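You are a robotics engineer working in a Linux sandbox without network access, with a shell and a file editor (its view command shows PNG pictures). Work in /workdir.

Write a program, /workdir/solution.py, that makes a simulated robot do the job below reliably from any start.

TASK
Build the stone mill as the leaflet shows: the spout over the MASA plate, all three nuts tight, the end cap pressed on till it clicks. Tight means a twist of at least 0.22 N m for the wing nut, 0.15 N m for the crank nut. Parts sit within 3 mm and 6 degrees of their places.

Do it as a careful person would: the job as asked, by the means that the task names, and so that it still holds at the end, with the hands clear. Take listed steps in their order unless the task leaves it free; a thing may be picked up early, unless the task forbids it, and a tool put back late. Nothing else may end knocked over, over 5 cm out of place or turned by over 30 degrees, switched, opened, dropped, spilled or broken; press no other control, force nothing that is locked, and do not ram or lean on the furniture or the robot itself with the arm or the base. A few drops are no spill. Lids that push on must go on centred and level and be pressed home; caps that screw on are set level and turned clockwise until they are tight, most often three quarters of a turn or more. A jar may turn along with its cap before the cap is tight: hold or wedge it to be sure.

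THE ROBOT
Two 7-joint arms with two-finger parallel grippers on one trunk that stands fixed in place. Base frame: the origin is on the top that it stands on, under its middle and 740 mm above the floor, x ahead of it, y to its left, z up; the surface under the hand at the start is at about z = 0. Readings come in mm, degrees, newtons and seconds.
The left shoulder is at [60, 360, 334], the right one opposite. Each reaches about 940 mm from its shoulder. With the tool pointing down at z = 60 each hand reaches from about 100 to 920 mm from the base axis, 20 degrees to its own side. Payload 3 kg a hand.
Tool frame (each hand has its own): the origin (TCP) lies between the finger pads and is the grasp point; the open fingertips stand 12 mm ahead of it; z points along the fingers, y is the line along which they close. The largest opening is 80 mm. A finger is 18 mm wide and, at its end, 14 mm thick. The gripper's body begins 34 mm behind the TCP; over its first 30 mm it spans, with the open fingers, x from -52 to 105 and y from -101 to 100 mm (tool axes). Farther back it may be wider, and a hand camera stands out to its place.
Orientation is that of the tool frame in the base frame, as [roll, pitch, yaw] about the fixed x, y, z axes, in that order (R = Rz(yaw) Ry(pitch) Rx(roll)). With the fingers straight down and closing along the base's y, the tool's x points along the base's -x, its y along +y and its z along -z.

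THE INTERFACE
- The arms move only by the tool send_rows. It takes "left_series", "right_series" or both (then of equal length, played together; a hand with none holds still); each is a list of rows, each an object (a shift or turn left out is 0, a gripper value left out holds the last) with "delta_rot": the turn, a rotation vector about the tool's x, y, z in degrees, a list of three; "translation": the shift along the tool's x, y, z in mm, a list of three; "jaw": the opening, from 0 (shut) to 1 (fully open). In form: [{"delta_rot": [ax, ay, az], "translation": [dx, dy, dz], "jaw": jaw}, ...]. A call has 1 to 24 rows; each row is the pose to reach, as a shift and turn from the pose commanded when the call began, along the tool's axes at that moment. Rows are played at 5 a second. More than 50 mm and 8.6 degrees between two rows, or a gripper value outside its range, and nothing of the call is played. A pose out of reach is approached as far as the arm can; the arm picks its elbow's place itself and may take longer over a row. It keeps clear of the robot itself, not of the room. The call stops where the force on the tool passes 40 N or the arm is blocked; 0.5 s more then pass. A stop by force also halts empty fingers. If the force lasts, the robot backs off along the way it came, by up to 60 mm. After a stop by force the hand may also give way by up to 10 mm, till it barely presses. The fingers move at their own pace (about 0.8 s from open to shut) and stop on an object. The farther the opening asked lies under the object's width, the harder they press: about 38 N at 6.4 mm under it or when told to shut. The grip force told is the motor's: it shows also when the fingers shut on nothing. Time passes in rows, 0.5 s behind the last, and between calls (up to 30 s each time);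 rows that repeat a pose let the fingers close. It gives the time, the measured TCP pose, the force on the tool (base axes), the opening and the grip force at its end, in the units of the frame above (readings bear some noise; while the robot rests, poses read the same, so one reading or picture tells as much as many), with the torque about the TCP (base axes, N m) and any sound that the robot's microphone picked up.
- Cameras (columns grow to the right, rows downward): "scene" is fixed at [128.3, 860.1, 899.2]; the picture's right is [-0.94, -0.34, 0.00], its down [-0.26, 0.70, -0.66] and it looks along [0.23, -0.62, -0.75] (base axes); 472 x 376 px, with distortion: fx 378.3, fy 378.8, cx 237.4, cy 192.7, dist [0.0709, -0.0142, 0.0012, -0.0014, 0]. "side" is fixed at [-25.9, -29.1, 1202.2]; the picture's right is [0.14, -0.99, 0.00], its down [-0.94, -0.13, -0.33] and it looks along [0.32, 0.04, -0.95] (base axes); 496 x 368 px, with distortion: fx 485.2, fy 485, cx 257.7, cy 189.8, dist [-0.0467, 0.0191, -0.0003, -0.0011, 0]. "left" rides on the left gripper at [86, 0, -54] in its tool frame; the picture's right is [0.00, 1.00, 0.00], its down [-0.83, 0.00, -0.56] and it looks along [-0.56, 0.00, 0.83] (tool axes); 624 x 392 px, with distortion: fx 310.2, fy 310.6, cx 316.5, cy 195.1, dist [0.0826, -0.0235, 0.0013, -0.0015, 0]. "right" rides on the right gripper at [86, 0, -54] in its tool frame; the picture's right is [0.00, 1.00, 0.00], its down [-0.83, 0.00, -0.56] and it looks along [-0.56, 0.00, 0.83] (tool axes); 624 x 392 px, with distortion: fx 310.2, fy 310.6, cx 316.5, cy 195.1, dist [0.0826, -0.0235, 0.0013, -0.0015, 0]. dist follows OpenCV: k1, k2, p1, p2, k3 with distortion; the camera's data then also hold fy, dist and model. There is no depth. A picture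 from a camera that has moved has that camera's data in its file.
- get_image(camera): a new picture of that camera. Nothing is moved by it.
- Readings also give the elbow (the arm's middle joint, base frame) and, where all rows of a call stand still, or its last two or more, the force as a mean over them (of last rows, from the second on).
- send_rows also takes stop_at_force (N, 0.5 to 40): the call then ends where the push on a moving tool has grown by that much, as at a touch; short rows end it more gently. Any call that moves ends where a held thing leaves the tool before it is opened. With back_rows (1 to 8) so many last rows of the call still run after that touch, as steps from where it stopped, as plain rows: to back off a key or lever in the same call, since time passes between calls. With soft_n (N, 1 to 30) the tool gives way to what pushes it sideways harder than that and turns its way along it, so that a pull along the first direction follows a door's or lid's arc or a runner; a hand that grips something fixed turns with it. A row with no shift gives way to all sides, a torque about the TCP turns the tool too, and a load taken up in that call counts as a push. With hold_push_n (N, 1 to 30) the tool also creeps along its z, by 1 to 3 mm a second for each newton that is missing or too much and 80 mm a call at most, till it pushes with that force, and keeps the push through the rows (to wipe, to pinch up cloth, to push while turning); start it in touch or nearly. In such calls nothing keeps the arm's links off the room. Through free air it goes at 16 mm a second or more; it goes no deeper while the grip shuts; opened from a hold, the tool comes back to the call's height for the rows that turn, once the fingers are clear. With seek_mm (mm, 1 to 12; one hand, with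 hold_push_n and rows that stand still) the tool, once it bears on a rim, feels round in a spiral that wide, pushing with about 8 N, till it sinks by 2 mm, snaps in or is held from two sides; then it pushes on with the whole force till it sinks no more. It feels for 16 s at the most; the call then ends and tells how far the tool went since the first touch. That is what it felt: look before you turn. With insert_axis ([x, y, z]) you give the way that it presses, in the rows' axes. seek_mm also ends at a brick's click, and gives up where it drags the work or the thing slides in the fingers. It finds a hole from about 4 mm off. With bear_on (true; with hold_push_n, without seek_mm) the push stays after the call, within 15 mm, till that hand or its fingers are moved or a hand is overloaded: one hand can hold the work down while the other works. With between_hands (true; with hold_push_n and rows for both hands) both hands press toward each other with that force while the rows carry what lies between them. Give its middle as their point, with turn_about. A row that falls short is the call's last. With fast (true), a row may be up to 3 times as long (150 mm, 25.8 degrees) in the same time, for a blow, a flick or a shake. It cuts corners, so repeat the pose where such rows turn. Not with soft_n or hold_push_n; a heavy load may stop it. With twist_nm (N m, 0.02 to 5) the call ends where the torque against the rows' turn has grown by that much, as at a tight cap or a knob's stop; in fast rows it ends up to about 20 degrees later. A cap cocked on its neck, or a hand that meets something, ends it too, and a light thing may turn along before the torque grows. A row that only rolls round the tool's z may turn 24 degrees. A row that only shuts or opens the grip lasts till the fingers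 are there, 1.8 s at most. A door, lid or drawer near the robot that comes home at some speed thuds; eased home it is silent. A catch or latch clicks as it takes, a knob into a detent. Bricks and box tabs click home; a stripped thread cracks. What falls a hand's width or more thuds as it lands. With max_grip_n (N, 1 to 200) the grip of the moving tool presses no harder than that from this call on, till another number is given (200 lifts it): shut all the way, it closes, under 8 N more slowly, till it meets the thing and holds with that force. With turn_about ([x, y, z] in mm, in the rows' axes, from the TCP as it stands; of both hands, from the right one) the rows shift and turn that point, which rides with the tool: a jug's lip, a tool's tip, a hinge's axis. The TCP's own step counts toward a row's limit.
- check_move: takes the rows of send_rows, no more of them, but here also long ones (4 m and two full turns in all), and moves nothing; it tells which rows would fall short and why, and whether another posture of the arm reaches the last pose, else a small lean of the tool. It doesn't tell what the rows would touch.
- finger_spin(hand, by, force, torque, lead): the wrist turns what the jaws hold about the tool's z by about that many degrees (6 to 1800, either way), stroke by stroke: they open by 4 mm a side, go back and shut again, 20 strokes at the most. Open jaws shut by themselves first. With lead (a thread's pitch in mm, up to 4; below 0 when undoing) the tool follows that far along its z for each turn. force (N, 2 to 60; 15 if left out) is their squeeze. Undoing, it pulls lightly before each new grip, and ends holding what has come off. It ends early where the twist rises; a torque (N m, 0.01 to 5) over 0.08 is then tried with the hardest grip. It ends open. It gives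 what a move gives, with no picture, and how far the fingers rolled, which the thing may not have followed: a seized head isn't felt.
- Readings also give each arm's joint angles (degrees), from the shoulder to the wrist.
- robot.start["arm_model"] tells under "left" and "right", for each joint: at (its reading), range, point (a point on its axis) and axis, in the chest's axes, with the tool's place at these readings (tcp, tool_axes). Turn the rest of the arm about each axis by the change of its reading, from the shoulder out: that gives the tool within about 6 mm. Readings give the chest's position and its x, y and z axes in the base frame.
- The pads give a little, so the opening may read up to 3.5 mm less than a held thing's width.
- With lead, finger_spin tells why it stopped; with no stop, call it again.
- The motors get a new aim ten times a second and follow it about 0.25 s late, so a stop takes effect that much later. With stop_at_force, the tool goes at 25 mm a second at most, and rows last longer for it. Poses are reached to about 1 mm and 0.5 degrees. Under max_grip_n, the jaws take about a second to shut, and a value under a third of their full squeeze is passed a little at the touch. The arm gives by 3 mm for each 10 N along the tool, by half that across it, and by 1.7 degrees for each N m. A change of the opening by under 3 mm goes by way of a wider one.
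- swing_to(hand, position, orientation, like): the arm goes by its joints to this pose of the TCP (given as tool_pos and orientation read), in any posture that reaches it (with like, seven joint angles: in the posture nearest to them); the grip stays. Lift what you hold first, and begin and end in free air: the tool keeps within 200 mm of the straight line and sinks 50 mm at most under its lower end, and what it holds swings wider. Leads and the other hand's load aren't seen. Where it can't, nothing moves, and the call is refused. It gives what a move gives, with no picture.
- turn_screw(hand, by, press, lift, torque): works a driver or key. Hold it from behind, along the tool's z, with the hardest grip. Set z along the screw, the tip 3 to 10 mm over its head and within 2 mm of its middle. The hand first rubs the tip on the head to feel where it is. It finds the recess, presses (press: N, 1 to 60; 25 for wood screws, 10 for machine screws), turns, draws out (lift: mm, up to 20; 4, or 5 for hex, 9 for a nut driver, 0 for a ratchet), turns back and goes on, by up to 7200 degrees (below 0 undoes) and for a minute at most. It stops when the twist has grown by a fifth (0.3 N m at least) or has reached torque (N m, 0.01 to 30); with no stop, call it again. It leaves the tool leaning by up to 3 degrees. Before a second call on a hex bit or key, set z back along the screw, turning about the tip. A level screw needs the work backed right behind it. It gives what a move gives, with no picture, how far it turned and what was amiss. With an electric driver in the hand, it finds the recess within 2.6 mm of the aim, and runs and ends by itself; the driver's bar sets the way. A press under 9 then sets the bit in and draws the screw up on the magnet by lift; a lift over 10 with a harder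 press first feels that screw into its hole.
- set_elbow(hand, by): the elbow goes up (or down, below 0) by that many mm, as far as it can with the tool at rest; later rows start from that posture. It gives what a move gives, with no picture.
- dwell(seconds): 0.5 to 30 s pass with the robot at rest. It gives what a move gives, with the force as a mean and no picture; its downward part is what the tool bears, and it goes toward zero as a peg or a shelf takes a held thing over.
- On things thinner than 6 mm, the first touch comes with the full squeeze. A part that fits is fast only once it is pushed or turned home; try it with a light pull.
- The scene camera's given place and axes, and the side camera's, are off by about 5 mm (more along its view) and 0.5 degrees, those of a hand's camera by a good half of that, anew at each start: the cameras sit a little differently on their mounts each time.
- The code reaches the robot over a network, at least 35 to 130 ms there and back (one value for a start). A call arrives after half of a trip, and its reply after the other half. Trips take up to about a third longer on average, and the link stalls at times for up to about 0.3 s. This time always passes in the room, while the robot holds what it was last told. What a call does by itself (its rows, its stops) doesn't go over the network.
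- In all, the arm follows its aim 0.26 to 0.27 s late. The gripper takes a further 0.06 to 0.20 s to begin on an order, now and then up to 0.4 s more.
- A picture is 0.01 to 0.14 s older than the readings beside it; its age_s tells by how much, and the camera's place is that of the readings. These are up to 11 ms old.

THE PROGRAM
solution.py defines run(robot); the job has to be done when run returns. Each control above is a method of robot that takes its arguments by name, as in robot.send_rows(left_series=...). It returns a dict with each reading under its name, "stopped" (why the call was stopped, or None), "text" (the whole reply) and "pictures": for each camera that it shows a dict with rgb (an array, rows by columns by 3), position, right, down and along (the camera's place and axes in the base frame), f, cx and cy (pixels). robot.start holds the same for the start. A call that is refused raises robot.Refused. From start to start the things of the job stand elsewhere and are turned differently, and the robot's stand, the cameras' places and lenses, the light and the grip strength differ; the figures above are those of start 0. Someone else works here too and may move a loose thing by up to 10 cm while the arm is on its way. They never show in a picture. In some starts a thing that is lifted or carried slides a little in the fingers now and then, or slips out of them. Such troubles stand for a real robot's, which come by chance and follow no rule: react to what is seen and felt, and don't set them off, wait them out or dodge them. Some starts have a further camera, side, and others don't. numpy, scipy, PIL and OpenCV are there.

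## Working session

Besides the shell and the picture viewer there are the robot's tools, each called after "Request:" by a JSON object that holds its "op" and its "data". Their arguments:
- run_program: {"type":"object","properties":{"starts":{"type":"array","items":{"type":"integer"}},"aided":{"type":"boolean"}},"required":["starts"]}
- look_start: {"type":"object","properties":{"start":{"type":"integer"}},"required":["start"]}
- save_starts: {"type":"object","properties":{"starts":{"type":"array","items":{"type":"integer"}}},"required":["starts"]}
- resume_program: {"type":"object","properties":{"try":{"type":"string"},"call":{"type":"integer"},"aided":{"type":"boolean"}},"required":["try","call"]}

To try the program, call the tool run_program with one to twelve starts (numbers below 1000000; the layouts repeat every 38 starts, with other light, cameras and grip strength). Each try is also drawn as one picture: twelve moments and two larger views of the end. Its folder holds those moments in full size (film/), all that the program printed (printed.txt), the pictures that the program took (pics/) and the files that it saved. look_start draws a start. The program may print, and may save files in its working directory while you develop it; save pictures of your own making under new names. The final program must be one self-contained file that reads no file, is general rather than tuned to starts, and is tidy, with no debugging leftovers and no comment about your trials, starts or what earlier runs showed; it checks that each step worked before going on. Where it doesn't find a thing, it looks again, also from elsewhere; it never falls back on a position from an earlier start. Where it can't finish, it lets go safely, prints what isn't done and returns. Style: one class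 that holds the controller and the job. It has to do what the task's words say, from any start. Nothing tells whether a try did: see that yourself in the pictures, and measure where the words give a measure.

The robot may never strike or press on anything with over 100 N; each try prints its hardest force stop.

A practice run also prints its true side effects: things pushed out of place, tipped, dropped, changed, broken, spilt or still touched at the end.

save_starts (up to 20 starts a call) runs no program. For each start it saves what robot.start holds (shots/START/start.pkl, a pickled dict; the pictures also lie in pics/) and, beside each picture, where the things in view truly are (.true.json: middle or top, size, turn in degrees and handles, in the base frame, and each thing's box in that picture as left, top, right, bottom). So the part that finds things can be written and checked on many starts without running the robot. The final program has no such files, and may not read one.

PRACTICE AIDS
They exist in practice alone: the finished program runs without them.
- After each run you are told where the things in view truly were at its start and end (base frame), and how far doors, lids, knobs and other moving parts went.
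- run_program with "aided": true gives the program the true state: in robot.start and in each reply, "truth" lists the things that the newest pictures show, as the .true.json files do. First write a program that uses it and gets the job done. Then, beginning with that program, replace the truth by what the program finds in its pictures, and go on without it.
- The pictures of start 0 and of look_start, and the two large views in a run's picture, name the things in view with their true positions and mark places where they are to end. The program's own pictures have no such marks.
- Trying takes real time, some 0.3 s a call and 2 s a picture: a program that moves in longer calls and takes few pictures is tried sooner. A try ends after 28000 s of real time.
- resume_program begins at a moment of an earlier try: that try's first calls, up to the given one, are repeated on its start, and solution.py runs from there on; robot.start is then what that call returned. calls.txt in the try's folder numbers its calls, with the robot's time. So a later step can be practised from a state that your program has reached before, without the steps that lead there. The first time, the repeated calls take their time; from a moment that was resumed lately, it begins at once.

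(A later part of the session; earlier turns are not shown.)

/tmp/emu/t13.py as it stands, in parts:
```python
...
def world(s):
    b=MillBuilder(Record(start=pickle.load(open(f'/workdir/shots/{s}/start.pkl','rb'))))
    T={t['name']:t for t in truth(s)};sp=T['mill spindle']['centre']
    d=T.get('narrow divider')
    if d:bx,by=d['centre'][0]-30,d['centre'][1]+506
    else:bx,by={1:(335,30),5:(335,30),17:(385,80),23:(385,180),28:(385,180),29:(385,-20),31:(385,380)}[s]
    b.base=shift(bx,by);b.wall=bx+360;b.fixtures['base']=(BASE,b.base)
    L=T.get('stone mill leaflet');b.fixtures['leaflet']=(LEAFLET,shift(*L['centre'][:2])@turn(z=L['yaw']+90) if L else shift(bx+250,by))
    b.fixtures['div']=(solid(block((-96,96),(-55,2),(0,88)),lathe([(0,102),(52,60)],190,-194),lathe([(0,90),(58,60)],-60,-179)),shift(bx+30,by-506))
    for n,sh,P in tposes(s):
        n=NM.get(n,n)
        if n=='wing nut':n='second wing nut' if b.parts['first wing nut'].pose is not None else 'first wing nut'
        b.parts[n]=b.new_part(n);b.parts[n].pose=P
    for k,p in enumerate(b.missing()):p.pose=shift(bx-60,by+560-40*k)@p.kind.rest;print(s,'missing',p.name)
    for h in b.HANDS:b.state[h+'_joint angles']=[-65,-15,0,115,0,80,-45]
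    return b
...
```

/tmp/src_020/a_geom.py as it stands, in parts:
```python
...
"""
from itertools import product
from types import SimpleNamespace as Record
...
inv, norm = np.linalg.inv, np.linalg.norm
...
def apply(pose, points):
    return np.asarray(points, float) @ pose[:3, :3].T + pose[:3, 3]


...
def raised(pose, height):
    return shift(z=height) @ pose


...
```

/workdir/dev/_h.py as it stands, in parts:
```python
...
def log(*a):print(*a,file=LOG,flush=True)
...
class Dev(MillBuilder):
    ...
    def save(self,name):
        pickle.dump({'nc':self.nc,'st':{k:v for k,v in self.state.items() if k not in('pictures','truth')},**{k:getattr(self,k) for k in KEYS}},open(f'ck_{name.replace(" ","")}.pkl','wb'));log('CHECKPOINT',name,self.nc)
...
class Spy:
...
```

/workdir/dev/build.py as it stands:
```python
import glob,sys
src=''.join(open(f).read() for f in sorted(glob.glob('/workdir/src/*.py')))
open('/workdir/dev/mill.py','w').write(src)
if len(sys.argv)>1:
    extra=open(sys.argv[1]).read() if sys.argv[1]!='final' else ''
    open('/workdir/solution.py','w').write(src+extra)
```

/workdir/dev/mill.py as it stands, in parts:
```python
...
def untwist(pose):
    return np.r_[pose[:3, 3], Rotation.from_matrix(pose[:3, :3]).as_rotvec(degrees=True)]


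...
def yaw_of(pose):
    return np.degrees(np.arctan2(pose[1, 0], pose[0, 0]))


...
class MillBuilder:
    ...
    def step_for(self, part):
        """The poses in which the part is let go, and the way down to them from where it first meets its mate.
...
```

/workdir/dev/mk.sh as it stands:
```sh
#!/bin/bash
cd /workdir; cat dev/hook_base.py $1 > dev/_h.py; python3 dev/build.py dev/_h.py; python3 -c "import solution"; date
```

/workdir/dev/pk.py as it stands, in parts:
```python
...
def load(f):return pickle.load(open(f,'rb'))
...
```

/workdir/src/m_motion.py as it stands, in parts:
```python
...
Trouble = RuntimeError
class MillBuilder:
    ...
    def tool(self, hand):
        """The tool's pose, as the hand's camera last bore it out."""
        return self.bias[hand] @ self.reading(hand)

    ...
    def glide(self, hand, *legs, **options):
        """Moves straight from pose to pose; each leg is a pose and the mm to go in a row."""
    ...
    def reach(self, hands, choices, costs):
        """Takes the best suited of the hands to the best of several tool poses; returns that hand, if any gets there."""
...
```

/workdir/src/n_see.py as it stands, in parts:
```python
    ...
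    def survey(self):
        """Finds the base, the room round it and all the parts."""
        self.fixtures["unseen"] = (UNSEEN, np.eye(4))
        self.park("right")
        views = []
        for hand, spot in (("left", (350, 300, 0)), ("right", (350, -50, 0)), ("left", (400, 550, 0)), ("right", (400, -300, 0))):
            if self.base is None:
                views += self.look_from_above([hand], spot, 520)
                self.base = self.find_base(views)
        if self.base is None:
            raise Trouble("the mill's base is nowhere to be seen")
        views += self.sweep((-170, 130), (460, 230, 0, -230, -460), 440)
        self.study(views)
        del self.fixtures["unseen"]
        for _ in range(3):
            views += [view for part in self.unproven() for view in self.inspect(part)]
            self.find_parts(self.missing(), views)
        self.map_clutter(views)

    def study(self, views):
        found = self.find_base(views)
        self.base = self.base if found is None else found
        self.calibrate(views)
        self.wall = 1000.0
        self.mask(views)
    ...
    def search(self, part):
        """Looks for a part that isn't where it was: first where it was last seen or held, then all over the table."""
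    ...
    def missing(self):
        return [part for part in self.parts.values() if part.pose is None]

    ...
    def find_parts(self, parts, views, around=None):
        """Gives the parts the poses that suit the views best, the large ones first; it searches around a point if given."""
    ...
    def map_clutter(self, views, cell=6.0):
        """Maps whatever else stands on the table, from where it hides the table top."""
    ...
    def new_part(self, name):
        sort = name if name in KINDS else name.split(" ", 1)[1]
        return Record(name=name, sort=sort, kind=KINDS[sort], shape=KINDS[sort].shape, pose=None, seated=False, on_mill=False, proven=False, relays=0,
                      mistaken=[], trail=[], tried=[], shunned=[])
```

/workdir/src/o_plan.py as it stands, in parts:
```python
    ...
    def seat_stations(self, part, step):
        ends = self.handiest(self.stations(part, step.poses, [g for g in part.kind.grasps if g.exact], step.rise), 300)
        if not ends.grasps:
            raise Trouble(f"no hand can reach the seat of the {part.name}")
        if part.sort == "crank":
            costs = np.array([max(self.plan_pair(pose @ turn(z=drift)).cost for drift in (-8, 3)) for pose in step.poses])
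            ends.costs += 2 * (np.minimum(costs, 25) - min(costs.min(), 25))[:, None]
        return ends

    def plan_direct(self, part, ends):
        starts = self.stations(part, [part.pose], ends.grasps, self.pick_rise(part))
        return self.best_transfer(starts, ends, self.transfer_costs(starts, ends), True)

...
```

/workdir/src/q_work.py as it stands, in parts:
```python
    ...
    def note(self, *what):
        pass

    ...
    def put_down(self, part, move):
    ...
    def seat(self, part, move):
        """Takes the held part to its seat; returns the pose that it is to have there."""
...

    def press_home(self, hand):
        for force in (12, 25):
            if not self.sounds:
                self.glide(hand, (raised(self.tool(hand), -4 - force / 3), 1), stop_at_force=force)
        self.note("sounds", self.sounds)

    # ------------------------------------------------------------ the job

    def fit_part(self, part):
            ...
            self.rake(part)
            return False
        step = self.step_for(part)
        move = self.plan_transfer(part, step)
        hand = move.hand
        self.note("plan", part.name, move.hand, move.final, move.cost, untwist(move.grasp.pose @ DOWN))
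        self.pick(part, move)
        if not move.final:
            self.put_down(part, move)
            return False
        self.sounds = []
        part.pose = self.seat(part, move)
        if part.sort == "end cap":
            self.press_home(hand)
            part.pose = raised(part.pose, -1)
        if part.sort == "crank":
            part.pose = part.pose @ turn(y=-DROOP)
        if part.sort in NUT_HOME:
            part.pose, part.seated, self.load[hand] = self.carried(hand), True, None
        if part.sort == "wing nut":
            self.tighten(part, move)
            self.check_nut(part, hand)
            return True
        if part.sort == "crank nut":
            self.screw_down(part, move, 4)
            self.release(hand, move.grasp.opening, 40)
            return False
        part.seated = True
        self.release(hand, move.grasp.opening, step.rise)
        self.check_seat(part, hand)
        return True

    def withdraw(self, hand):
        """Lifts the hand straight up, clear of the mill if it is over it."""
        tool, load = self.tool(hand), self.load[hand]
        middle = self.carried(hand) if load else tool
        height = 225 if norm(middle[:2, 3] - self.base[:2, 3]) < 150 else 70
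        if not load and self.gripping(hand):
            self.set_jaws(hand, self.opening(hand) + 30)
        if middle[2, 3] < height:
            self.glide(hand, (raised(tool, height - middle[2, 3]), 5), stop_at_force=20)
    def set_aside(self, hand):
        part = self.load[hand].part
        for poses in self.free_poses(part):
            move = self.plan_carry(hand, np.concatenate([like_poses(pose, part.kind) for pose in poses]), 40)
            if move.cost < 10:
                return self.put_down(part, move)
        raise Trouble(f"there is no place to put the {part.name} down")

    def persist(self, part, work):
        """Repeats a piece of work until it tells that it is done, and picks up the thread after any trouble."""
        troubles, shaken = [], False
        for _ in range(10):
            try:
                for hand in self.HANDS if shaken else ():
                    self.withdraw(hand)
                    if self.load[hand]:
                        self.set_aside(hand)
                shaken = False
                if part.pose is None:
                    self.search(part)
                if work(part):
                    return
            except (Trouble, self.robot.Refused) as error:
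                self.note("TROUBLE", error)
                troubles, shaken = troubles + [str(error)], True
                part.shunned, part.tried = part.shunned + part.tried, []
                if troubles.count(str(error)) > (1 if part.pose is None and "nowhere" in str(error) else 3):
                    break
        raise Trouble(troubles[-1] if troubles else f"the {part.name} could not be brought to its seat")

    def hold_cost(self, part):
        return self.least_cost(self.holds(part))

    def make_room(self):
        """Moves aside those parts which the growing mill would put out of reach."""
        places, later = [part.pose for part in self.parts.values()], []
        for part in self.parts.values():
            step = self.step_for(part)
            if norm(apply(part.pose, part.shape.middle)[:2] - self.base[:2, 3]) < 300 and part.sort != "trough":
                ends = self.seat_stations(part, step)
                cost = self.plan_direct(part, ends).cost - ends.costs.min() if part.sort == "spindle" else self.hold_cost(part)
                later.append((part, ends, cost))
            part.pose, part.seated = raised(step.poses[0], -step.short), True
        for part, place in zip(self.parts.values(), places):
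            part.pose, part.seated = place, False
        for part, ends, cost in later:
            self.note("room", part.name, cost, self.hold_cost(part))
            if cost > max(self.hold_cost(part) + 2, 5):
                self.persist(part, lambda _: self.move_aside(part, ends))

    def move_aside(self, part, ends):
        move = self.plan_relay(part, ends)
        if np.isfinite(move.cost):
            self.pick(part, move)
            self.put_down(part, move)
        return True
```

```bash
cd /workdir && cat src/e_find.py
```

```text
# ---------------------------------------------------------------- colours, and finding things by them

GREY, RED, BRASS, HANDLE, BOARD = (-0.21, 0.34), (0.55, 0.26), (0.05, -0.5), (0.14, -0.17), (0.11, 0.14)
GLARE = (-0.24, 0.15)
CELL = 2.0
ON_TABLE = (3, 3, 0.01, 0.01, 0.01, 5)
NEAR_TABLE = (1.5, 1.5, 1.2, 0.01, 0.01, 2)
SNUG = (0.5, 0.3, 0.5, 0.5, 0.7, 0.7)


def tints_of(view):
    """Each pixel's redness, blueness and lightness, as logarithms, compared with the table top."""
    if view.tints is None:
        red, green, blue = cv2.split(np.log(cv2.GaussianBlur(view.rgb.astype(np.float32), (0, 0), 0.7) + 4))
        tints = np.dstack([red - green, blue - green, green])
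        table = np.array([0.27, -0.45, 5.0], np.float32)
        for tolerance in (0.2, 0.1, 0.06):
            wooden = tints[(np.abs(tints[..., :2] - table[:2]) < tolerance).all(2)]
            if len(wooden) > 3000:
                table = np.median(wooden, 0)
        view.tints = tints - table
    return view.tints


def share_of(tints, colours):
    """How much of one of the colours there is in each tint, from 0 (bare table) to 1."""
    shares = []
    for a, b in colours:
        along = (tints[..., 0] * a + tints[..., 1] * b) / (a * a + b * b)
        beside = (tints[..., 0] * b - tints[..., 1] * a) / (a * a + b * b) / np.maximum(along, 0.7)
        share = np.clip(1.5 * along - 0.25, 0, 1) * np.exp(-(beside / 0.55) ** 4)
        shares.append(np.clip(tints[..., 2] / 0.12 - 1, 0, 1) * (tints[..., 0] < -0.08) if (a, b) == GLARE else share)
    return np.max(shares, 0)


def bare_table(view):
    tints = tints_of(view)
    return (np.abs(tints[..., 0] - 0.01) < 0.065) & (np.abs(tints[..., 1] + 0.02) < 0.13) & (tints[..., 2] > -0.8)


def covered(view, bodies, margin=2):
    """The pixels behind the bodies, holes and all."""
    mask = np.zeros(view.rgb.shape[:2], np.uint8)
    for shape, pose in bodies:
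        for piece in (p for p in shape.lofts if not p.hole):
            rings = [apply(inv(view.camera) @ pose, outline(piece, section, 8)[0]) for section in piece.sections]
            for points in map(np.vstack, zip(rings, rings[1:])):
                points = np.linspace(points, points.mean(0), 4)[:3].reshape(-1, 3)
                if (points[:, 2] > 10).any():
                    cv2.fillConvexPoly(mask, cv2.convexHull(project(view, points[points[:, 2] > 10]).astype(np.int32)), 1)
    return cv2.dilate(mask, np.ones((2 * margin + 1,) * 2, np.uint8)) > 0


def table_grid(xs, ys, cell=CELL):
    return np.stack(np.meshgrid(np.arange(*xs, cell), np.arange(*ys, cell), [0.0], indexing="ij"), -1)[:, :, 0]


def level_map(views, images, grid, height):
    """The mean of the views' images, laid onto a level plane, and how well each cell was seen."""
    total, weights = 0, 1e-6
    for view, image in zip(views, images):
        local = apply(inv(view.camera), grid + (0, 0, height))
        pixels = project(view, local)
        weight = in_picture(view, pixels) * (local[..., 2] > 30) * sample(view.open.astype(np.float32), pixels)
        weight = weight * (abs(view.camera[2, 3] - height) / norm(local, axis=-1)) ** 6
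        total, weights = total + weight * sample(image.astype(np.float32), pixels), weights + weight
    return (total / weights).astype(np.float32), weights


def footprint(shape, rest):
    """A filter for level maps that answers to the shape's outline from above, as it rests on the table."""
    corners = apply(rest, list(product(*zip(shape.low, shape.high))))
    half = CELL * np.ceil(norm(corners[:, :2], axis=1).max() / CELL + 5)
    grid = table_grid((-half, half + 1), (-half, half + 1))
    inside = np.any([distance(shape, apply(inv(rest), grid + (0, 0, z))) < 0.5
                     for z in np.arange(1, corners[:, 2].max(), 4)], 0)
    away = ndimage.distance_transform_edt(~inside)
    around = (away > 1) & (away < 5)
    return (inside / inside.sum() - around / around.sum()).astype(np.float32)


def likely_places(evidence, grid, shape, rest, period, count, allowed=True):
    """The poses at which the shape's footprint matches a level map best."""
    kernel = footprint(shape, rest)
    middle = (len(kernel) - 1) / 2
    yaws = np.arange(0, max(period, 1), np.clip(300 / middle, 4, 20))
    best, best_yaw = np.full(evidence.shape, -1, np.float32), np.zeros(evidence.shape, np.float32)
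    for yaw in yaws:
        turned = cv2.warpAffine(kernel, cv2.getRotationMatrix2D((middle, middle), yaw, 1), kernel.shape)
        answer = cv2.filter2D(evidence, -1, turned, borderType=cv2.BORDER_CONSTANT)
        best_yaw[answer > best] = yaw
        best = np.maximum(best, answer)
    peaks = np.argwhere((best == ndimage.maximum_filter(best, 9)) & (best > 0.1) & allowed)
    peaks = peaks[np.argsort(-best[tuple(peaks.T)])[:count]]
    return [shift(*grid[i, j]) @ turn(z=best_yaw[i, j]) @ rest for i, j in peaks]


def overlap(views, shape, pose, colours):
    """How well the shape's silhouette and the colours' patches agree, from 0 to 1."""
    both, either = 0.0, 1e-6
    for view in views:
        corners = apply(inv(view.camera) @ pose, list(product(*zip(shape.low, shape.high))))
        spots = np.clip(project(view, corners), 0, view.rgb.shape[1::-1])
        low, high = spots.min(0) - 5, spots.max(0) + 5
        pixels = np.stack(np.meshgrid(*np.linspace(low, high, 36).T), -1).reshape(-1, 2)
        usable = in_picture(view, pixels) & (sample(view.open.astype(np.float32), pixels[None])[0] > 0.5)
        if usable.sum() < 100:
            continue
        inside = np.zeros(len(pixels), bool)
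        inside[usable] = ~unhidden(on_level(view, pixels[usable], -1), view.camera[:3, 3], [(shape, pose)])
        near = usable & ndimage.binary_dilation(inside.reshape(36, 36), iterations=5).ravel()
        if near.any():
            shares = share_of(sample(tints_of(view), pixels[near][None])[0], colours)
            both, either = both + np.minimum(shares, inside[near]).sum(), either + np.maximum(shares, inside[near]).sum()
    return both / (either + 20)


def fit_pose(views, shape, pose, spread, others=(), pivot=None, searches=2):
    """The pose near the given one that fits the edges in the views best, and the share of edges borne out.

    spread tells how far it may shift and turn along the axes of the pivot, a level frame if left out.
    """
    frame, spread = shift(*pose[:3, 3]) if pivot is None else pivot, np.array(spread, float)
    before, after, values = np.array([inv(view.camera) @ frame for view in views]), inv(frame) @ pose, np.zeros(6)
    for stage in range(searches + 1):
        sights = [(view, *seen_edges(view, shape, ahead @ twist(values) @ after, finger_bodies(view.tool, view.opening) + list(others)))
                  for view, ahead in zip(views, before)]
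        shown = [k for k, sight in enumerate(sights) if len(sight[1]) > 5]
        if not shown:
            return pose, 0.0
        sights = [sights[k] for k in shown]
        if stage < searches:
            values = values + search_edges(sights, lambda six: before[shown] @ twist(values + six) @ after, spread / 2 ** stage)
    values, support = fit_edges(sights, lambda six: before[shown] @ twist(six) @ after, spread, (2.5, 1.5), values)
    return frame @ twist(values) @ after, np.average(support, weights=[sight[3].sum() for sight in sights])


def pad_edges(opening):
    """Points, tangents and weights of the outline of both dark finger pads, in the tool's frame."""
    corners = [(9, 0, 9.1), (9, 9, 9.1), (9, 9, -6), (9, 8, -6), (-9, 8, -6), (-9, 0, -6), (-9, 0, 1)]
    lines = [line(*ends, 0.7) for k, ends in enumerate(zip(corners, corners[1:])) if k != 2]
    points, tangents = (np.vstack([part[1:-1] for part in parts]) for parts in zip(*lines))
    points[:, 1] += opening / 2
    mirror = np.array([1, -1, 1])
    return np.vstack([points, points * mirror]), np.vstack([tangents, tangents * -mirror]), np.ones(2 * len(points))


def pad_view(views):
    """One camera's views merged into a view in which only its own fingers stay sharp."""
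    merged = Record(**vars(views[0]))
    merged.tones = np.mean([view.tones for view in views], 0)
    return merged


def rough_mount(view):
    """The camera's shift on its mount, to a millimetre, from where the dark pads lie in its picture."""
    points, tangents, _ = pad_edges(view.opening)
    shifts = np.array(list(product(np.arange(-8, 8.1, 0.5), np.arange(-8, 8.1, 0.5), range(-12, 13))))
    local, normals = apply(inv(MOUNT), points), edge_pixels(view, points, tangents, inv(MOUNT))[1]
    light, contrasts = np.log(view.tones[..., 0] + 10), []
    for some in np.array_split(shifts, 10):
        pixels = project(view, local - some[:, None])
        contrasts.append(np.clip(sample(light, pixels + 2 * normals) - sample(light, pixels - 2 * normals), -0.5, 0.5).mean(1))
    return shift(*shifts[np.abs(np.concatenate(contrasts)).argmax()])


def not_bare(views, points):
    """Which points have no bare table behind them in any of the views, and whether two views saw them."""
    solid_there, seen = np.ones(points.shape[:-1], bool), np.zeros(points.shape[:-1], int)
    for view in views:
        local = apply(inv(view.camera), points)
        pixels = project(view, local)
        inside = in_picture(view, pixels) & (local[..., 2] > 30)
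        solid_there &= ~(inside & (sample(view.bare, pixels) > 0.5))
        seen += inside & (sample(view.open.astype(np.float32), pixels) > 0.5)
    return solid_there, seen > 1


def large_patches(views, grid):
    """The cells in or by patches that are too large for a small part, and in which no view shows the table top."""
    for view in views:
        view.bare = cv2.erode((bare_table(view) & view.open).astype(np.float32), np.ones((3, 3)))
    hidden = not_bare(views, grid + (0, 0, 4))[0].astype(np.uint8)
    large = cv2.morphologyEx(hidden, cv2.MORPH_OPEN, cv2.getStructuringElement(cv2.MORPH_ELLIPSE, (23, 23)))
    return cv2.dilate(large, np.ones((5, 5), np.uint8)) > 0


def best_views(views, point, count):
    """The views that show the point, nearest first."""
    showing = []
    for view in views:
        local = apply(inv(view.camera), [point])
        pixel = project(view, local)
        if local[0, 2] > 30 and in_picture(view, pixel, 8)[0] and view.open[int(pixel[0, 1]), int(pixel[0, 0])]:
            showing.append((norm(local), view))
    return [view for _, view in sorted(showing, key=lambda pair: pair[0])[:count]]
```

```bash
cd /workdir && export OMP_NUM_THREADS=1 OPENBLAS_NUM_THREADS=1 && python3 - <<'E'
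import sys
sys.path.insert(0,'dev'); from sub import *
q='src/q_work.py'
sub('src/a_geom.py','from itertools import product','from contextlib import suppress\nfrom itertools import product')
sub('src/o_plan.py','''        if not ends.grasps:
            raise Trouble(f"no hand can reach the seat of the {part.name}")
''','')
sub('src/o_plan.py','''        ends = self.seat_stations(part, step)
        best =''','''        ends = self.seat_stations(part, step)
        if not ends.grasps:
            raise Trouble(f"no hand can reach the seat of the {part.name}")
        best =''')
cut(q,'    def press_home(','    # ------------------------------------------------------------ the job','''    def clicked(self):
        return any("snap" in sound or "click" in sound for sound in self.sounds)

    def press_home(self, hand):
        for force in (12, 22, 32):
            if not self.clicked():
                self.glide(hand, (raised(self.tool(hand), -4 - force / 3), 1), stop_at_force=force)
        self.note("sounds", self.sounds)

''')
cut(q,'    def make_room(','    def move_aside(','''    def make_room(self):
        """Moves aside those parts which the growing mill would put out of reach."""
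        places, later = [part.pose for part in self.parts.values()], []
        for part in self.parts.values():
            step = self.step_for(part)
            near = part.pose is not None and norm((apply(part.pose, part.shape.middle) - self.base[:3, 3])[:2]) < 300
            ends = self.seat_stations(part, step) if near and part.sort != "trough" else None
            if ends and ends.grasps:
                cost = self.plan_direct(part, ends).cost - ends.costs.min() if part.sort == "spindle" else self.hold_cost(part)
                later.append((part, ends, cost))
            part.pose, part.seated = raised(step.poses[0], -step.short), True
        for part, place in zip(self.parts.values(), places):
            part.pose, part.seated = place, False
        for part, ends, cost in later:
            self.note("room", part.name, cost, self.hold_cost(part))
            if cost > max(self.hold_cost(part) + 2, 5):
                with suppress(Trouble):
                    self.persist(part, lambda _: self.move_aside(part, ends))

''')
sub(q,'''            self.put_down(part, move)
        return True
''','''            self.put_down(part, move)
        return True

    def build(self):
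        """Fits the parts in the leaflet's order; it stops at a part that can't be brought to its seat."""
        self.survey()
        self.make_room()
        for part in self.parts.values():
            try:
                self.persist(part, self.fit_part)
                part.done = part.sort != "end cap" or self.clicked()
            except Trouble as trouble:
                if not part.seated:
                    raise
                print(f"Going on, although {trouble}.")

    def run(self):
        try:
            self.build()
        except self.troubles as trouble:
            print(f"Giving up: {trouble}.")
        finally:
            for step, hand in product((self.free_hand, self.park), self.HANDS):
                with suppress(*self.troubles):
                    step(hand)
        undone = [name for name, part in self.parts.items() if not part.done]
        print("Not done: " + ", ".join(undone) if undone else "The mill is built.")


def run(robot):
    MillBuilder(robot).run()
''')
cut(q,'    def persist(','    def hold_cost(','''    def free_hand(self, hand):
        self.withdraw(hand)
        if self.load[hand]:
            self.set_aside(hand)

    def persist(self, part, work):
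        """Repeats a piece of work until it tells that it is done, and picks up the thread after any trouble."""
        troubles = []
        for _ in range(12):
            try:
                for hand in self.HANDS if self.shaken else ():
                    self.free_hand(hand)
                self.shaken = False
                if part.pose is None:
                    self.search(part)
                if work(part):
                    return
            except self.troubles as error:
                self.note("TROUBLE", error)
                troubles, self.shaken = troubles + [str(error)], True
                part.shunned, part.tried = part.shunned + part.tried, []
                if troubles.count(str(error)) > (1 if "nowhere" in str(error) else 3):
                    break
        raise Trouble(troubles[-1] if troubles else f"the {part.name} could not be brought to its seat")

''')
m='src/m_motion.py'
sub(m,'''        self.sounds = []
''','''        self.sounds, self.shaken = [], False
        self.troubles = (Trouble, ValueError, robot.Refused)
''')
sub('src/n_see.py','''proven=False, relays=0,
                      mistaken=[]''','''proven=False, relays=0,
                      done=False, mistaken=[]''')
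sub('src/n_see.py','''            self.find_parts(self.missing(), views)
        self.map_clutter(views)

    def study''','''            self.find_parts(self.missing(), views)
        self.map_clutter(views)
        for part in self.missing():
            with suppress(Trouble):
                self.search(part)
        self.map_clutter(views)

    def study''')
sub('dev/t13.py',"MillBuilder(Record(start=","MillBuilder(Record(Refused=KeyError,start=")
E
python3 dev/build.py; python3 dev/undef.py; cat /tmp/emuA.txt /tmp/emuB.txt; cat dev/t15.sh; cat dev/t15.py
```

```text
unknown attrs {'shape'}
export OMP_NUM_THREADS=1 OPENBLAS_NUM_THREADS=1; (python3 dev/t15.py 0 1 3 5 6 7 8 > /tmp/a1 2>&1 &  python3 dev/t15.py 10 13 15 19 26 31 37 > /tmp/a2 2>&1; wait); cat /tmp/a1 /tmp/a2 | python3 -c "
import sys,re
for l in sys.stdin:
    p=l.split('|');print(p[0][:36],[x.strip() for x in p if 'NONE' in x or '!!!' in x or float(x.split()[-1])<.22])
"
python3 -c "
import sys;sys.path.insert(0,'dev')
from mont import mont
import cv2
mont([cv2.imread(f'/tmp/cl{s}.png') for s in (0,1,3,5,6,7,8,10,13,15,19,26,31,37)],'v/a.png',4)"
from dv import *
NM={'masa trough':'trough','mill spindle':'spindle','corn hopper':'hopper','mill bridge':'bridge','bearing bush':'bush','mill crank':'crank','crank grip':'grip'}
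for s in map(int,sys.argv[1:]):
    t0=time.time();vs=[v for v in surv(s) if v.tag!='masa']
    b=MillBuilder(Record(start=pickle.load(open(f'/workdir/shots/{s}/start.pkl','rb'))))
    b.base=b.find_base(vs[:1]);n=1
    if b.base is None:b.base=b.find_base([v for v in vs if v.tag=='first']);n=2
    b.study(vs);t1=time.time()
    T=[(NM.get(n,n),sh,P) for n,sh,P in tposes(s)];o=[]
    for p in b.parts.values():
        if p.pose is None:o.append(p.name+':NONE');continue
        c=[P for n,sh,P in T if n==p.sort]
        if not c:o.append(f'{p.name[:6]}:? {p.score:.2f}');continue
        P=min(c,key=lambda P:norm(P[:2,3]-p.pose[:2,3]));d=norm(P[:2,3]-p.pose[:2,3])
        o.append(f'{p.name[:6]}:{d:.1f}{"!!!" if d>15 else ""} {p.score:.2f}')
    print(s,n,b.base[:2,3].round(1),round(yaw_of(b.base),1),round(b.wall),f'{t1-t0:.0f}s {time.time()-t1:.0f}s',' | '.join(o),flush=True)
    h=(b.clutter.distances<0).sum(2)*6
    cv2.imwrite(f'/tmp/cl{s}.png',cv2.resize(np.clip(h*1.5+(h>0)*40,0,255).astype(np.uint8)[::-1,::-1],None,fx=1.5,fy=1.5))
    pickle.dump((b.mount,b.base,b.wall,b.fixtures,b.clutter,{k:p.pose for k,p in b.parts.items()}),open(f'/tmp/sv{s}.pkl','wb'))
```

```bash
cd /workdir && python3 - <<'E'
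import sys
sys.path.insert(0,'dev'); from sub import *
sub('src/n_see.py','''        self.map_clutter(views)
        for part in self.missing():''','''        for part in self.missing():''')
E
cat > dev/h13.py <<'E'
def run(robot):
    b=Dev(Spy(robot))
    sv=b.survey
    def survey():
        sv();b.save('survey');log('BASE',b.base[:2,3],yaw_of(b.base),b.wall,[untwist(m) for m in b.mount.values()])
    b.survey=survey
    try:b.run()
    except Exception:log('CRASH',traceback.format_exc());print(traceback.format_exc()[-600:])
    print('t',b.state['t'],'cpu',round(time.process_time()))
E
dev/mk.sh dev/h13.py; sleep 200; cat /tmp/emuA.txt /tmp/emuB.txt
```

```text
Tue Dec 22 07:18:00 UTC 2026
0 [385  80] 201s (33) spindle>l30(6) | feedwor>r-3(6) bush>r-20(4) secondw>l6(5) pair1
2 [335  30] 153s (35) spindle>r15(6) | bush>r40(5) firstwi>r-20(5) secondw>l20(7) pair1
```

Request:
{"op": "run_program", "data": {"starts": [51,64,55,47]}}

```text
start 51: the program ran to its end; ended at 730 s after 354 calls; force stops 0; side effects: none; picture: runs/026_start51/film.png
truly, at the start (base frame, mm): masa trough middle [229.0, 820.0, 12.0], turned 112.0 degrees; bed stone middle [500.0, 817.0, 15.0], turned 53.0 degrees; mill spindle middle [253.0, 474.0, 6.0], turned 83.0 degrees; runner stone middle [421.0, 275.0, 22.0], turned 14.0 degrees; feed worm middle [174.0, 493.0, 25.0], turned 173.0 degrees; corn hopper middle [175.0, 169.0, 27.0], turned -177.0 degrees; mill bridge middle [668.0, 53.0, 6.0], turned -90.0 degrees; bearing bush middle [191.0, 332.0, 11.0], turned -66.0 degrees; mill crank middle [484.0, 117.0, 37.0], turned -31.0 degrees; crank grip middle [418.0, 679.0, 28.0], turned -69.0 degrees; wing nut middle [173.0, 579.0, 11.0], turned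 104.0 degrees; wing nut middle [218.0, 651.0, 11.0], turned -114.0 degrees; crank nut middle [182.0, 270.0, 8.0], turned 70.0 degrees; end cap middle [523.0, 971.0, 8.0], turned -147.0 degrees; narrow divider middle [415.0, -26.0, 48.0], turned 0.0 degrees; wide divider middle [415.0, -74.0, 48.0], turned 0.0 degrees
truly, at the end (base frame, mm): masa trough middle [370.0, 480.0, 30.0], turned -90.0 degrees; bed stone middle [385.0, 481.0, 37.0], turned 0.0 degrees; mill spindle middle [384.0, 480.0, 99.0], turned -175.0 degrees; runner stone middle [384.0, 480.0, 74.0], turned 95.0 degrees; feed worm middle [384.0, 480.0, 91.0], turned 93.0 degrees; corn hopper middle [175.0, 169.0, 27.0], turned -177.0 degrees; mill bridge middle [668.0, 53.0, 6.0], turned -90.0 degrees; bearing bush middle [191.0, 332.0, 11.0], turned -66.0 degrees; mill crank middle [484.0, 117.0, 37.0], turned -31.0 degrees; crank grip middle [418.0, 679.0, 28.0], turned -69.0 degrees; wing nut middle [173.0, 579.0, 11.0], turned 104.0 degrees; wing nut middle [218.0, 651.0, 11.0], turned -114.0 degrees; crank nut middle [182.0, 270.0, 8.0], turned 70.0 degrees; end cap middle [523.0, 971.0, 8.0], turned -147.0 degrees
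350s the bed stone slipped out of the fingers
581s the feed worm is not in its seat
589s the feed worm is not where it was
652s the feed worm is nowhere to be seen
719s the feed worm is nowhere to be seen
Giving up: the feed worm is nowhere to be seen.
Not done: feed worm, hopper, bridge, bush, first wing nut, second wing nut, crank, crank nut, grip, end cap
t 729.5 cpu 307

start 64: the program ran to its end; ended at 1678 s after 817 calls; force stops 0; side effects: none; picture: runs/026_start64/film.png
truly, at the start (base frame, mm): masa trough middle [138.0, 654.0, 12.0], turned -66.0 degrees; bed stone middle [517.0, 694.0, 15.0], turned -63.0 degrees; mill spindle middle [257.0, 397.0, 6.0], turned 87.0 degrees; runner stone middle [509.0, 105.0, 22.0], turned -88.0 degrees; feed worm middle [679.0, 126.0, 25.0], turned 120.0 degrees; corn hopper middle [216.0, 123.0, 27.0], turned -44.0 degrees; mill bridge middle [532.0, -63.0, 6.0], turned 0.0 degrees; bearing bush middle [638.0, 72.0, 11.0], turned -158.0 degrees; mill crank middle [282.0, -51.0, 37.0], turned 153.0 degrees; crank grip middle [574.0, 855.0, 28.0], turned 25.0 degrees; wing nut middle [175.0, 480.0, 11.0], turned -61.0 degrees; wing nut middle [485.0, 866.0, 11.0], turned -163.0 degrees; crank nut middle [175.0, 270.0, 8.0], turned -173.0 degrees; end cap middle [413.0, 598.0, 8.0], turned -20.0 degrees; narrow divider middle [415.0, -126.0, 48.0], turned 0.0 degrees; wide divider middle [415.0, -174.0, 48.0], turned 0.0 degrees
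truly, at the end (base frame, mm): masa trough middle [371.0, 380.0, 30.0], turned -90.0 degrees; bed stone middle [385.0, 380.0, 37.0], turned -90.0 degrees; mill spindle middle [385.0, 380.0, 99.0], turned -172.0 degrees; runner stone middle [385.0, 381.0, 74.0], turned 102.0 degrees; feed worm middle [385.0, 380.0, 91.0], turned 10.0 degrees; corn hopper middle [384.0, 381.0, 107.0], turned 13.0 degrees; mill bridge middle [385.0, 381.0, 146.0], turned 90.0 degrees; bearing bush middle [385.0, 380.0, 151.0], turned -174.0 degrees; mill crank middle [390.0, 343.0, 200.0], turned -82.0 degrees; crank grip middle [395.0, 305.0, 200.0], turned -27.0 degrees; wing nut middle [385.0, 268.0, 162.0], turned -131.0 degrees; wing nut middle [385.0, 492.0, 162.0], turned 3.0 degrees; crank nut middle [385.0, 380.0, 190.0], turned -63.0 degrees; end cap middle [396.0, 306.0, 236.0], turned -57.0 degrees
truly, parts that move: pink mailer right lid wing turns from 90 (shut) to 0 (open) degrees: 0 at the start, 0 to 0 on the way, 0 at the end
280s the trough is not where it was
438s the runner stone slipped out of the fingers
557s the feed worm slipped out of the fingers
558s the left arm was stopped on its way: stopped (left hand): the held thing left the tool; the commanded pose is now the measured one
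791s the bridge slipped out of the fingers
793s the left arm was stopped on its way: stopped (left hand): the held thing left the tool; the commanded pose is now the measured one
1234s the crank slipped out of the fingers
The mill is built.
t 1677.7 cpu 383

start 55: the program ran to its end; ended at 1519 s after 737 calls; force stops 0; side effects: none; picture: runs/026_start55/film.png
truly, at the start (base frame, mm): masa trough middle [265.0, 442.0, 12.0], turned 161.0 degrees; bed stone middle [618.0, 385.0, 15.0], turned 11.0 degrees; mill spindle middle [257.0, 97.0, 6.0], turned 95.0 degrees; runner stone middle [510.0, -202.0, 22.0], turned -80.0 degrees; feed worm middle [457.0, -86.0, 25.0], turned -2.0 degrees; corn hopper middle [346.0, -216.0, 27.0], turned 37.0 degrees; mill bridge middle [673.0, -279.0, 6.0], turned 101.0 degrees; bearing bush middle [135.0, -220.0, 11.0], turned 159.0 degrees; mill crank middle [145.0, -60.0, 37.0], turned 19.0 degrees; crank grip middle [509.0, 408.0, 28.0], turned -38.0 degrees; wing nut middle [193.0, 206.0, 11.0], turned 32.0 degrees; wing nut middle [528.0, 329.0, 11.0], turned 85.0 degrees; crank nut middle [259.0, -39.0, 8.0], turned -45.0 degrees; end cap middle [406.0, 247.0, 8.0], turned -70.0 degrees; stone mill leaflet middle [639.0, 80.0, 133.0], turned -90.0 degrees; narrow divider middle [415.0, -426.0, 48.0], turned 0.0 degrees
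truly, at the end (base frame, mm): masa trough middle [371.0, 81.0, 30.0], turned -90.0 degrees; bed stone middle [385.0, 80.0, 37.0], turned 90.0 degrees; mill spindle middle [385.0, 80.0, 99.0], turned 157.0 degrees; runner stone middle [385.0, 80.0, 74.0], turned -18.0 degrees; feed worm middle [384.0, 80.0, 91.0], turned 69.0 degrees; corn hopper middle [384.0, 79.0, 107.0], turned 47.0 degrees; mill bridge middle [384.0, 79.0, 146.0], turned 90.0 degrees; bearing bush middle [384.0, 80.0, 151.0], turned 76.0 degrees; mill crank middle [397.0, 116.0, 200.0], turned 69.0 degrees; crank grip middle [411.0, 151.0, 200.0], turned -81.0 degrees; wing nut middle [385.0, 192.0, 162.0], turned 157.0 degrees; wing nut middle [385.0, -32.0, 162.0], turned 111.0 degrees; crank nut middle [385.0, 81.0, 190.0], turned 95.0 degrees; end cap middle [410.0, 151.0, 236.0], turned -106.0 degrees
The mill is built.
t 1518.9 cpu 298

start 47: the program ran to its end; ended at 1638 s after 782 calls; force stops 1, the hardest at 55 N; side effects: none; picture: runs/026_start47/film.png
truly, at the start (base frame, mm): masa trough middle [242.0, 192.0, 12.0], turned -68.0 degrees; bed stone middle [491.0, 222.0, 15.0], turned -73.0 degrees; mill spindle middle [175.0, -39.0, 6.0], turned 75.0 degrees; runner stone middle [455.0, -340.0, 22.0], turned -90.0 degrees; feed worm middle [96.0, -195.0, 25.0], turned 137.0 degrees; corn hopper middle [200.0, -430.0, 27.0], turned -74.0 degrees; mill bridge middle [438.0, -456.0, 6.0], turned -174.0 degrees; bearing bush middle [455.0, -214.0, 11.0], turned -17.0 degrees; mill crank middle [326.0, -267.0, 37.0], turned 1.0 degrees; crank grip middle [456.0, 352.0, 28.0], turned 33.0 degrees; wing nut middle [309.0, 368.0, 11.0], turned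 120.0 degrees; wing nut middle [233.0, 11.0, 11.0], turned 100.0 degrees; crank nut middle [230.0, -270.0, 8.0], turned -158.0 degrees; end cap middle [609.0, 287.0, 8.0], turned 110.0 degrees; stone mill leaflet middle [589.0, -70.0, 133.0], turned -90.0 degrees; narrow divider middle [365.0, -576.0, 48.0], turned 0.0 degrees
truly, at the end (base frame, mm): masa trough middle [321.0, -69.0, 30.0], turned -90.0 degrees; bed stone middle [336.0, -70.0, 37.0], turned -90.0 degrees; mill spindle middle [335.0, -69.0, 99.0], turned 168.0 degrees; runner stone middle [335.0, -69.0, 74.0], turned -13.0 degrees; feed worm middle [335.0, -69.0, 91.0], turned 77.0 degrees; corn hopper middle [334.0, -70.0, 107.0], turned -4.0 degrees; mill bridge middle [334.0, -69.0, 146.0], turned -90.0 degrees; bearing bush middle [335.0, -68.0, 151.0], turned 21.0 degrees; mill crank middle [343.0, -31.0, 200.0], turned 76.0 degrees; crank grip middle [353.0, 5.0, 199.0], turned 20.0 degrees; wing nut middle [335.0, 42.0, 162.0], turned -99.0 degrees; wing nut middle [335.0, -182.0, 162.0], turned 109.0 degrees; crank nut middle [335.0, -67.0, 190.0], turned 143.0 degrees; end cap middle [411.0, 154.0, 8.0], turned -14.0 degrees; steaming rack middle [305.0, -755.0, 29.0], turned -90.0 degrees
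703s the left arm was stopped on its way: stopped (left hand): the force on the tool passed its limit at 55 N (the readings are from after the stop); the commanded pose is now the measured one
1098s the crank slipped out of the fingers
1100s the left arm was stopped on its way: stopped (left hand): the held thing left the tool; the commanded pose is now the measured one
1595s the left arm fell short of its aim
1612s the crank is not to be seen on the spindle
1618s the crank is not to be seen on the spindle
1623s the crank is not to be seen on the spindle
1628s the crank is not to be seen on the spindle
Giving up: the crank is not to be seen on the spindle.
Not done: end cap
t 1637.6 cpu 358
```

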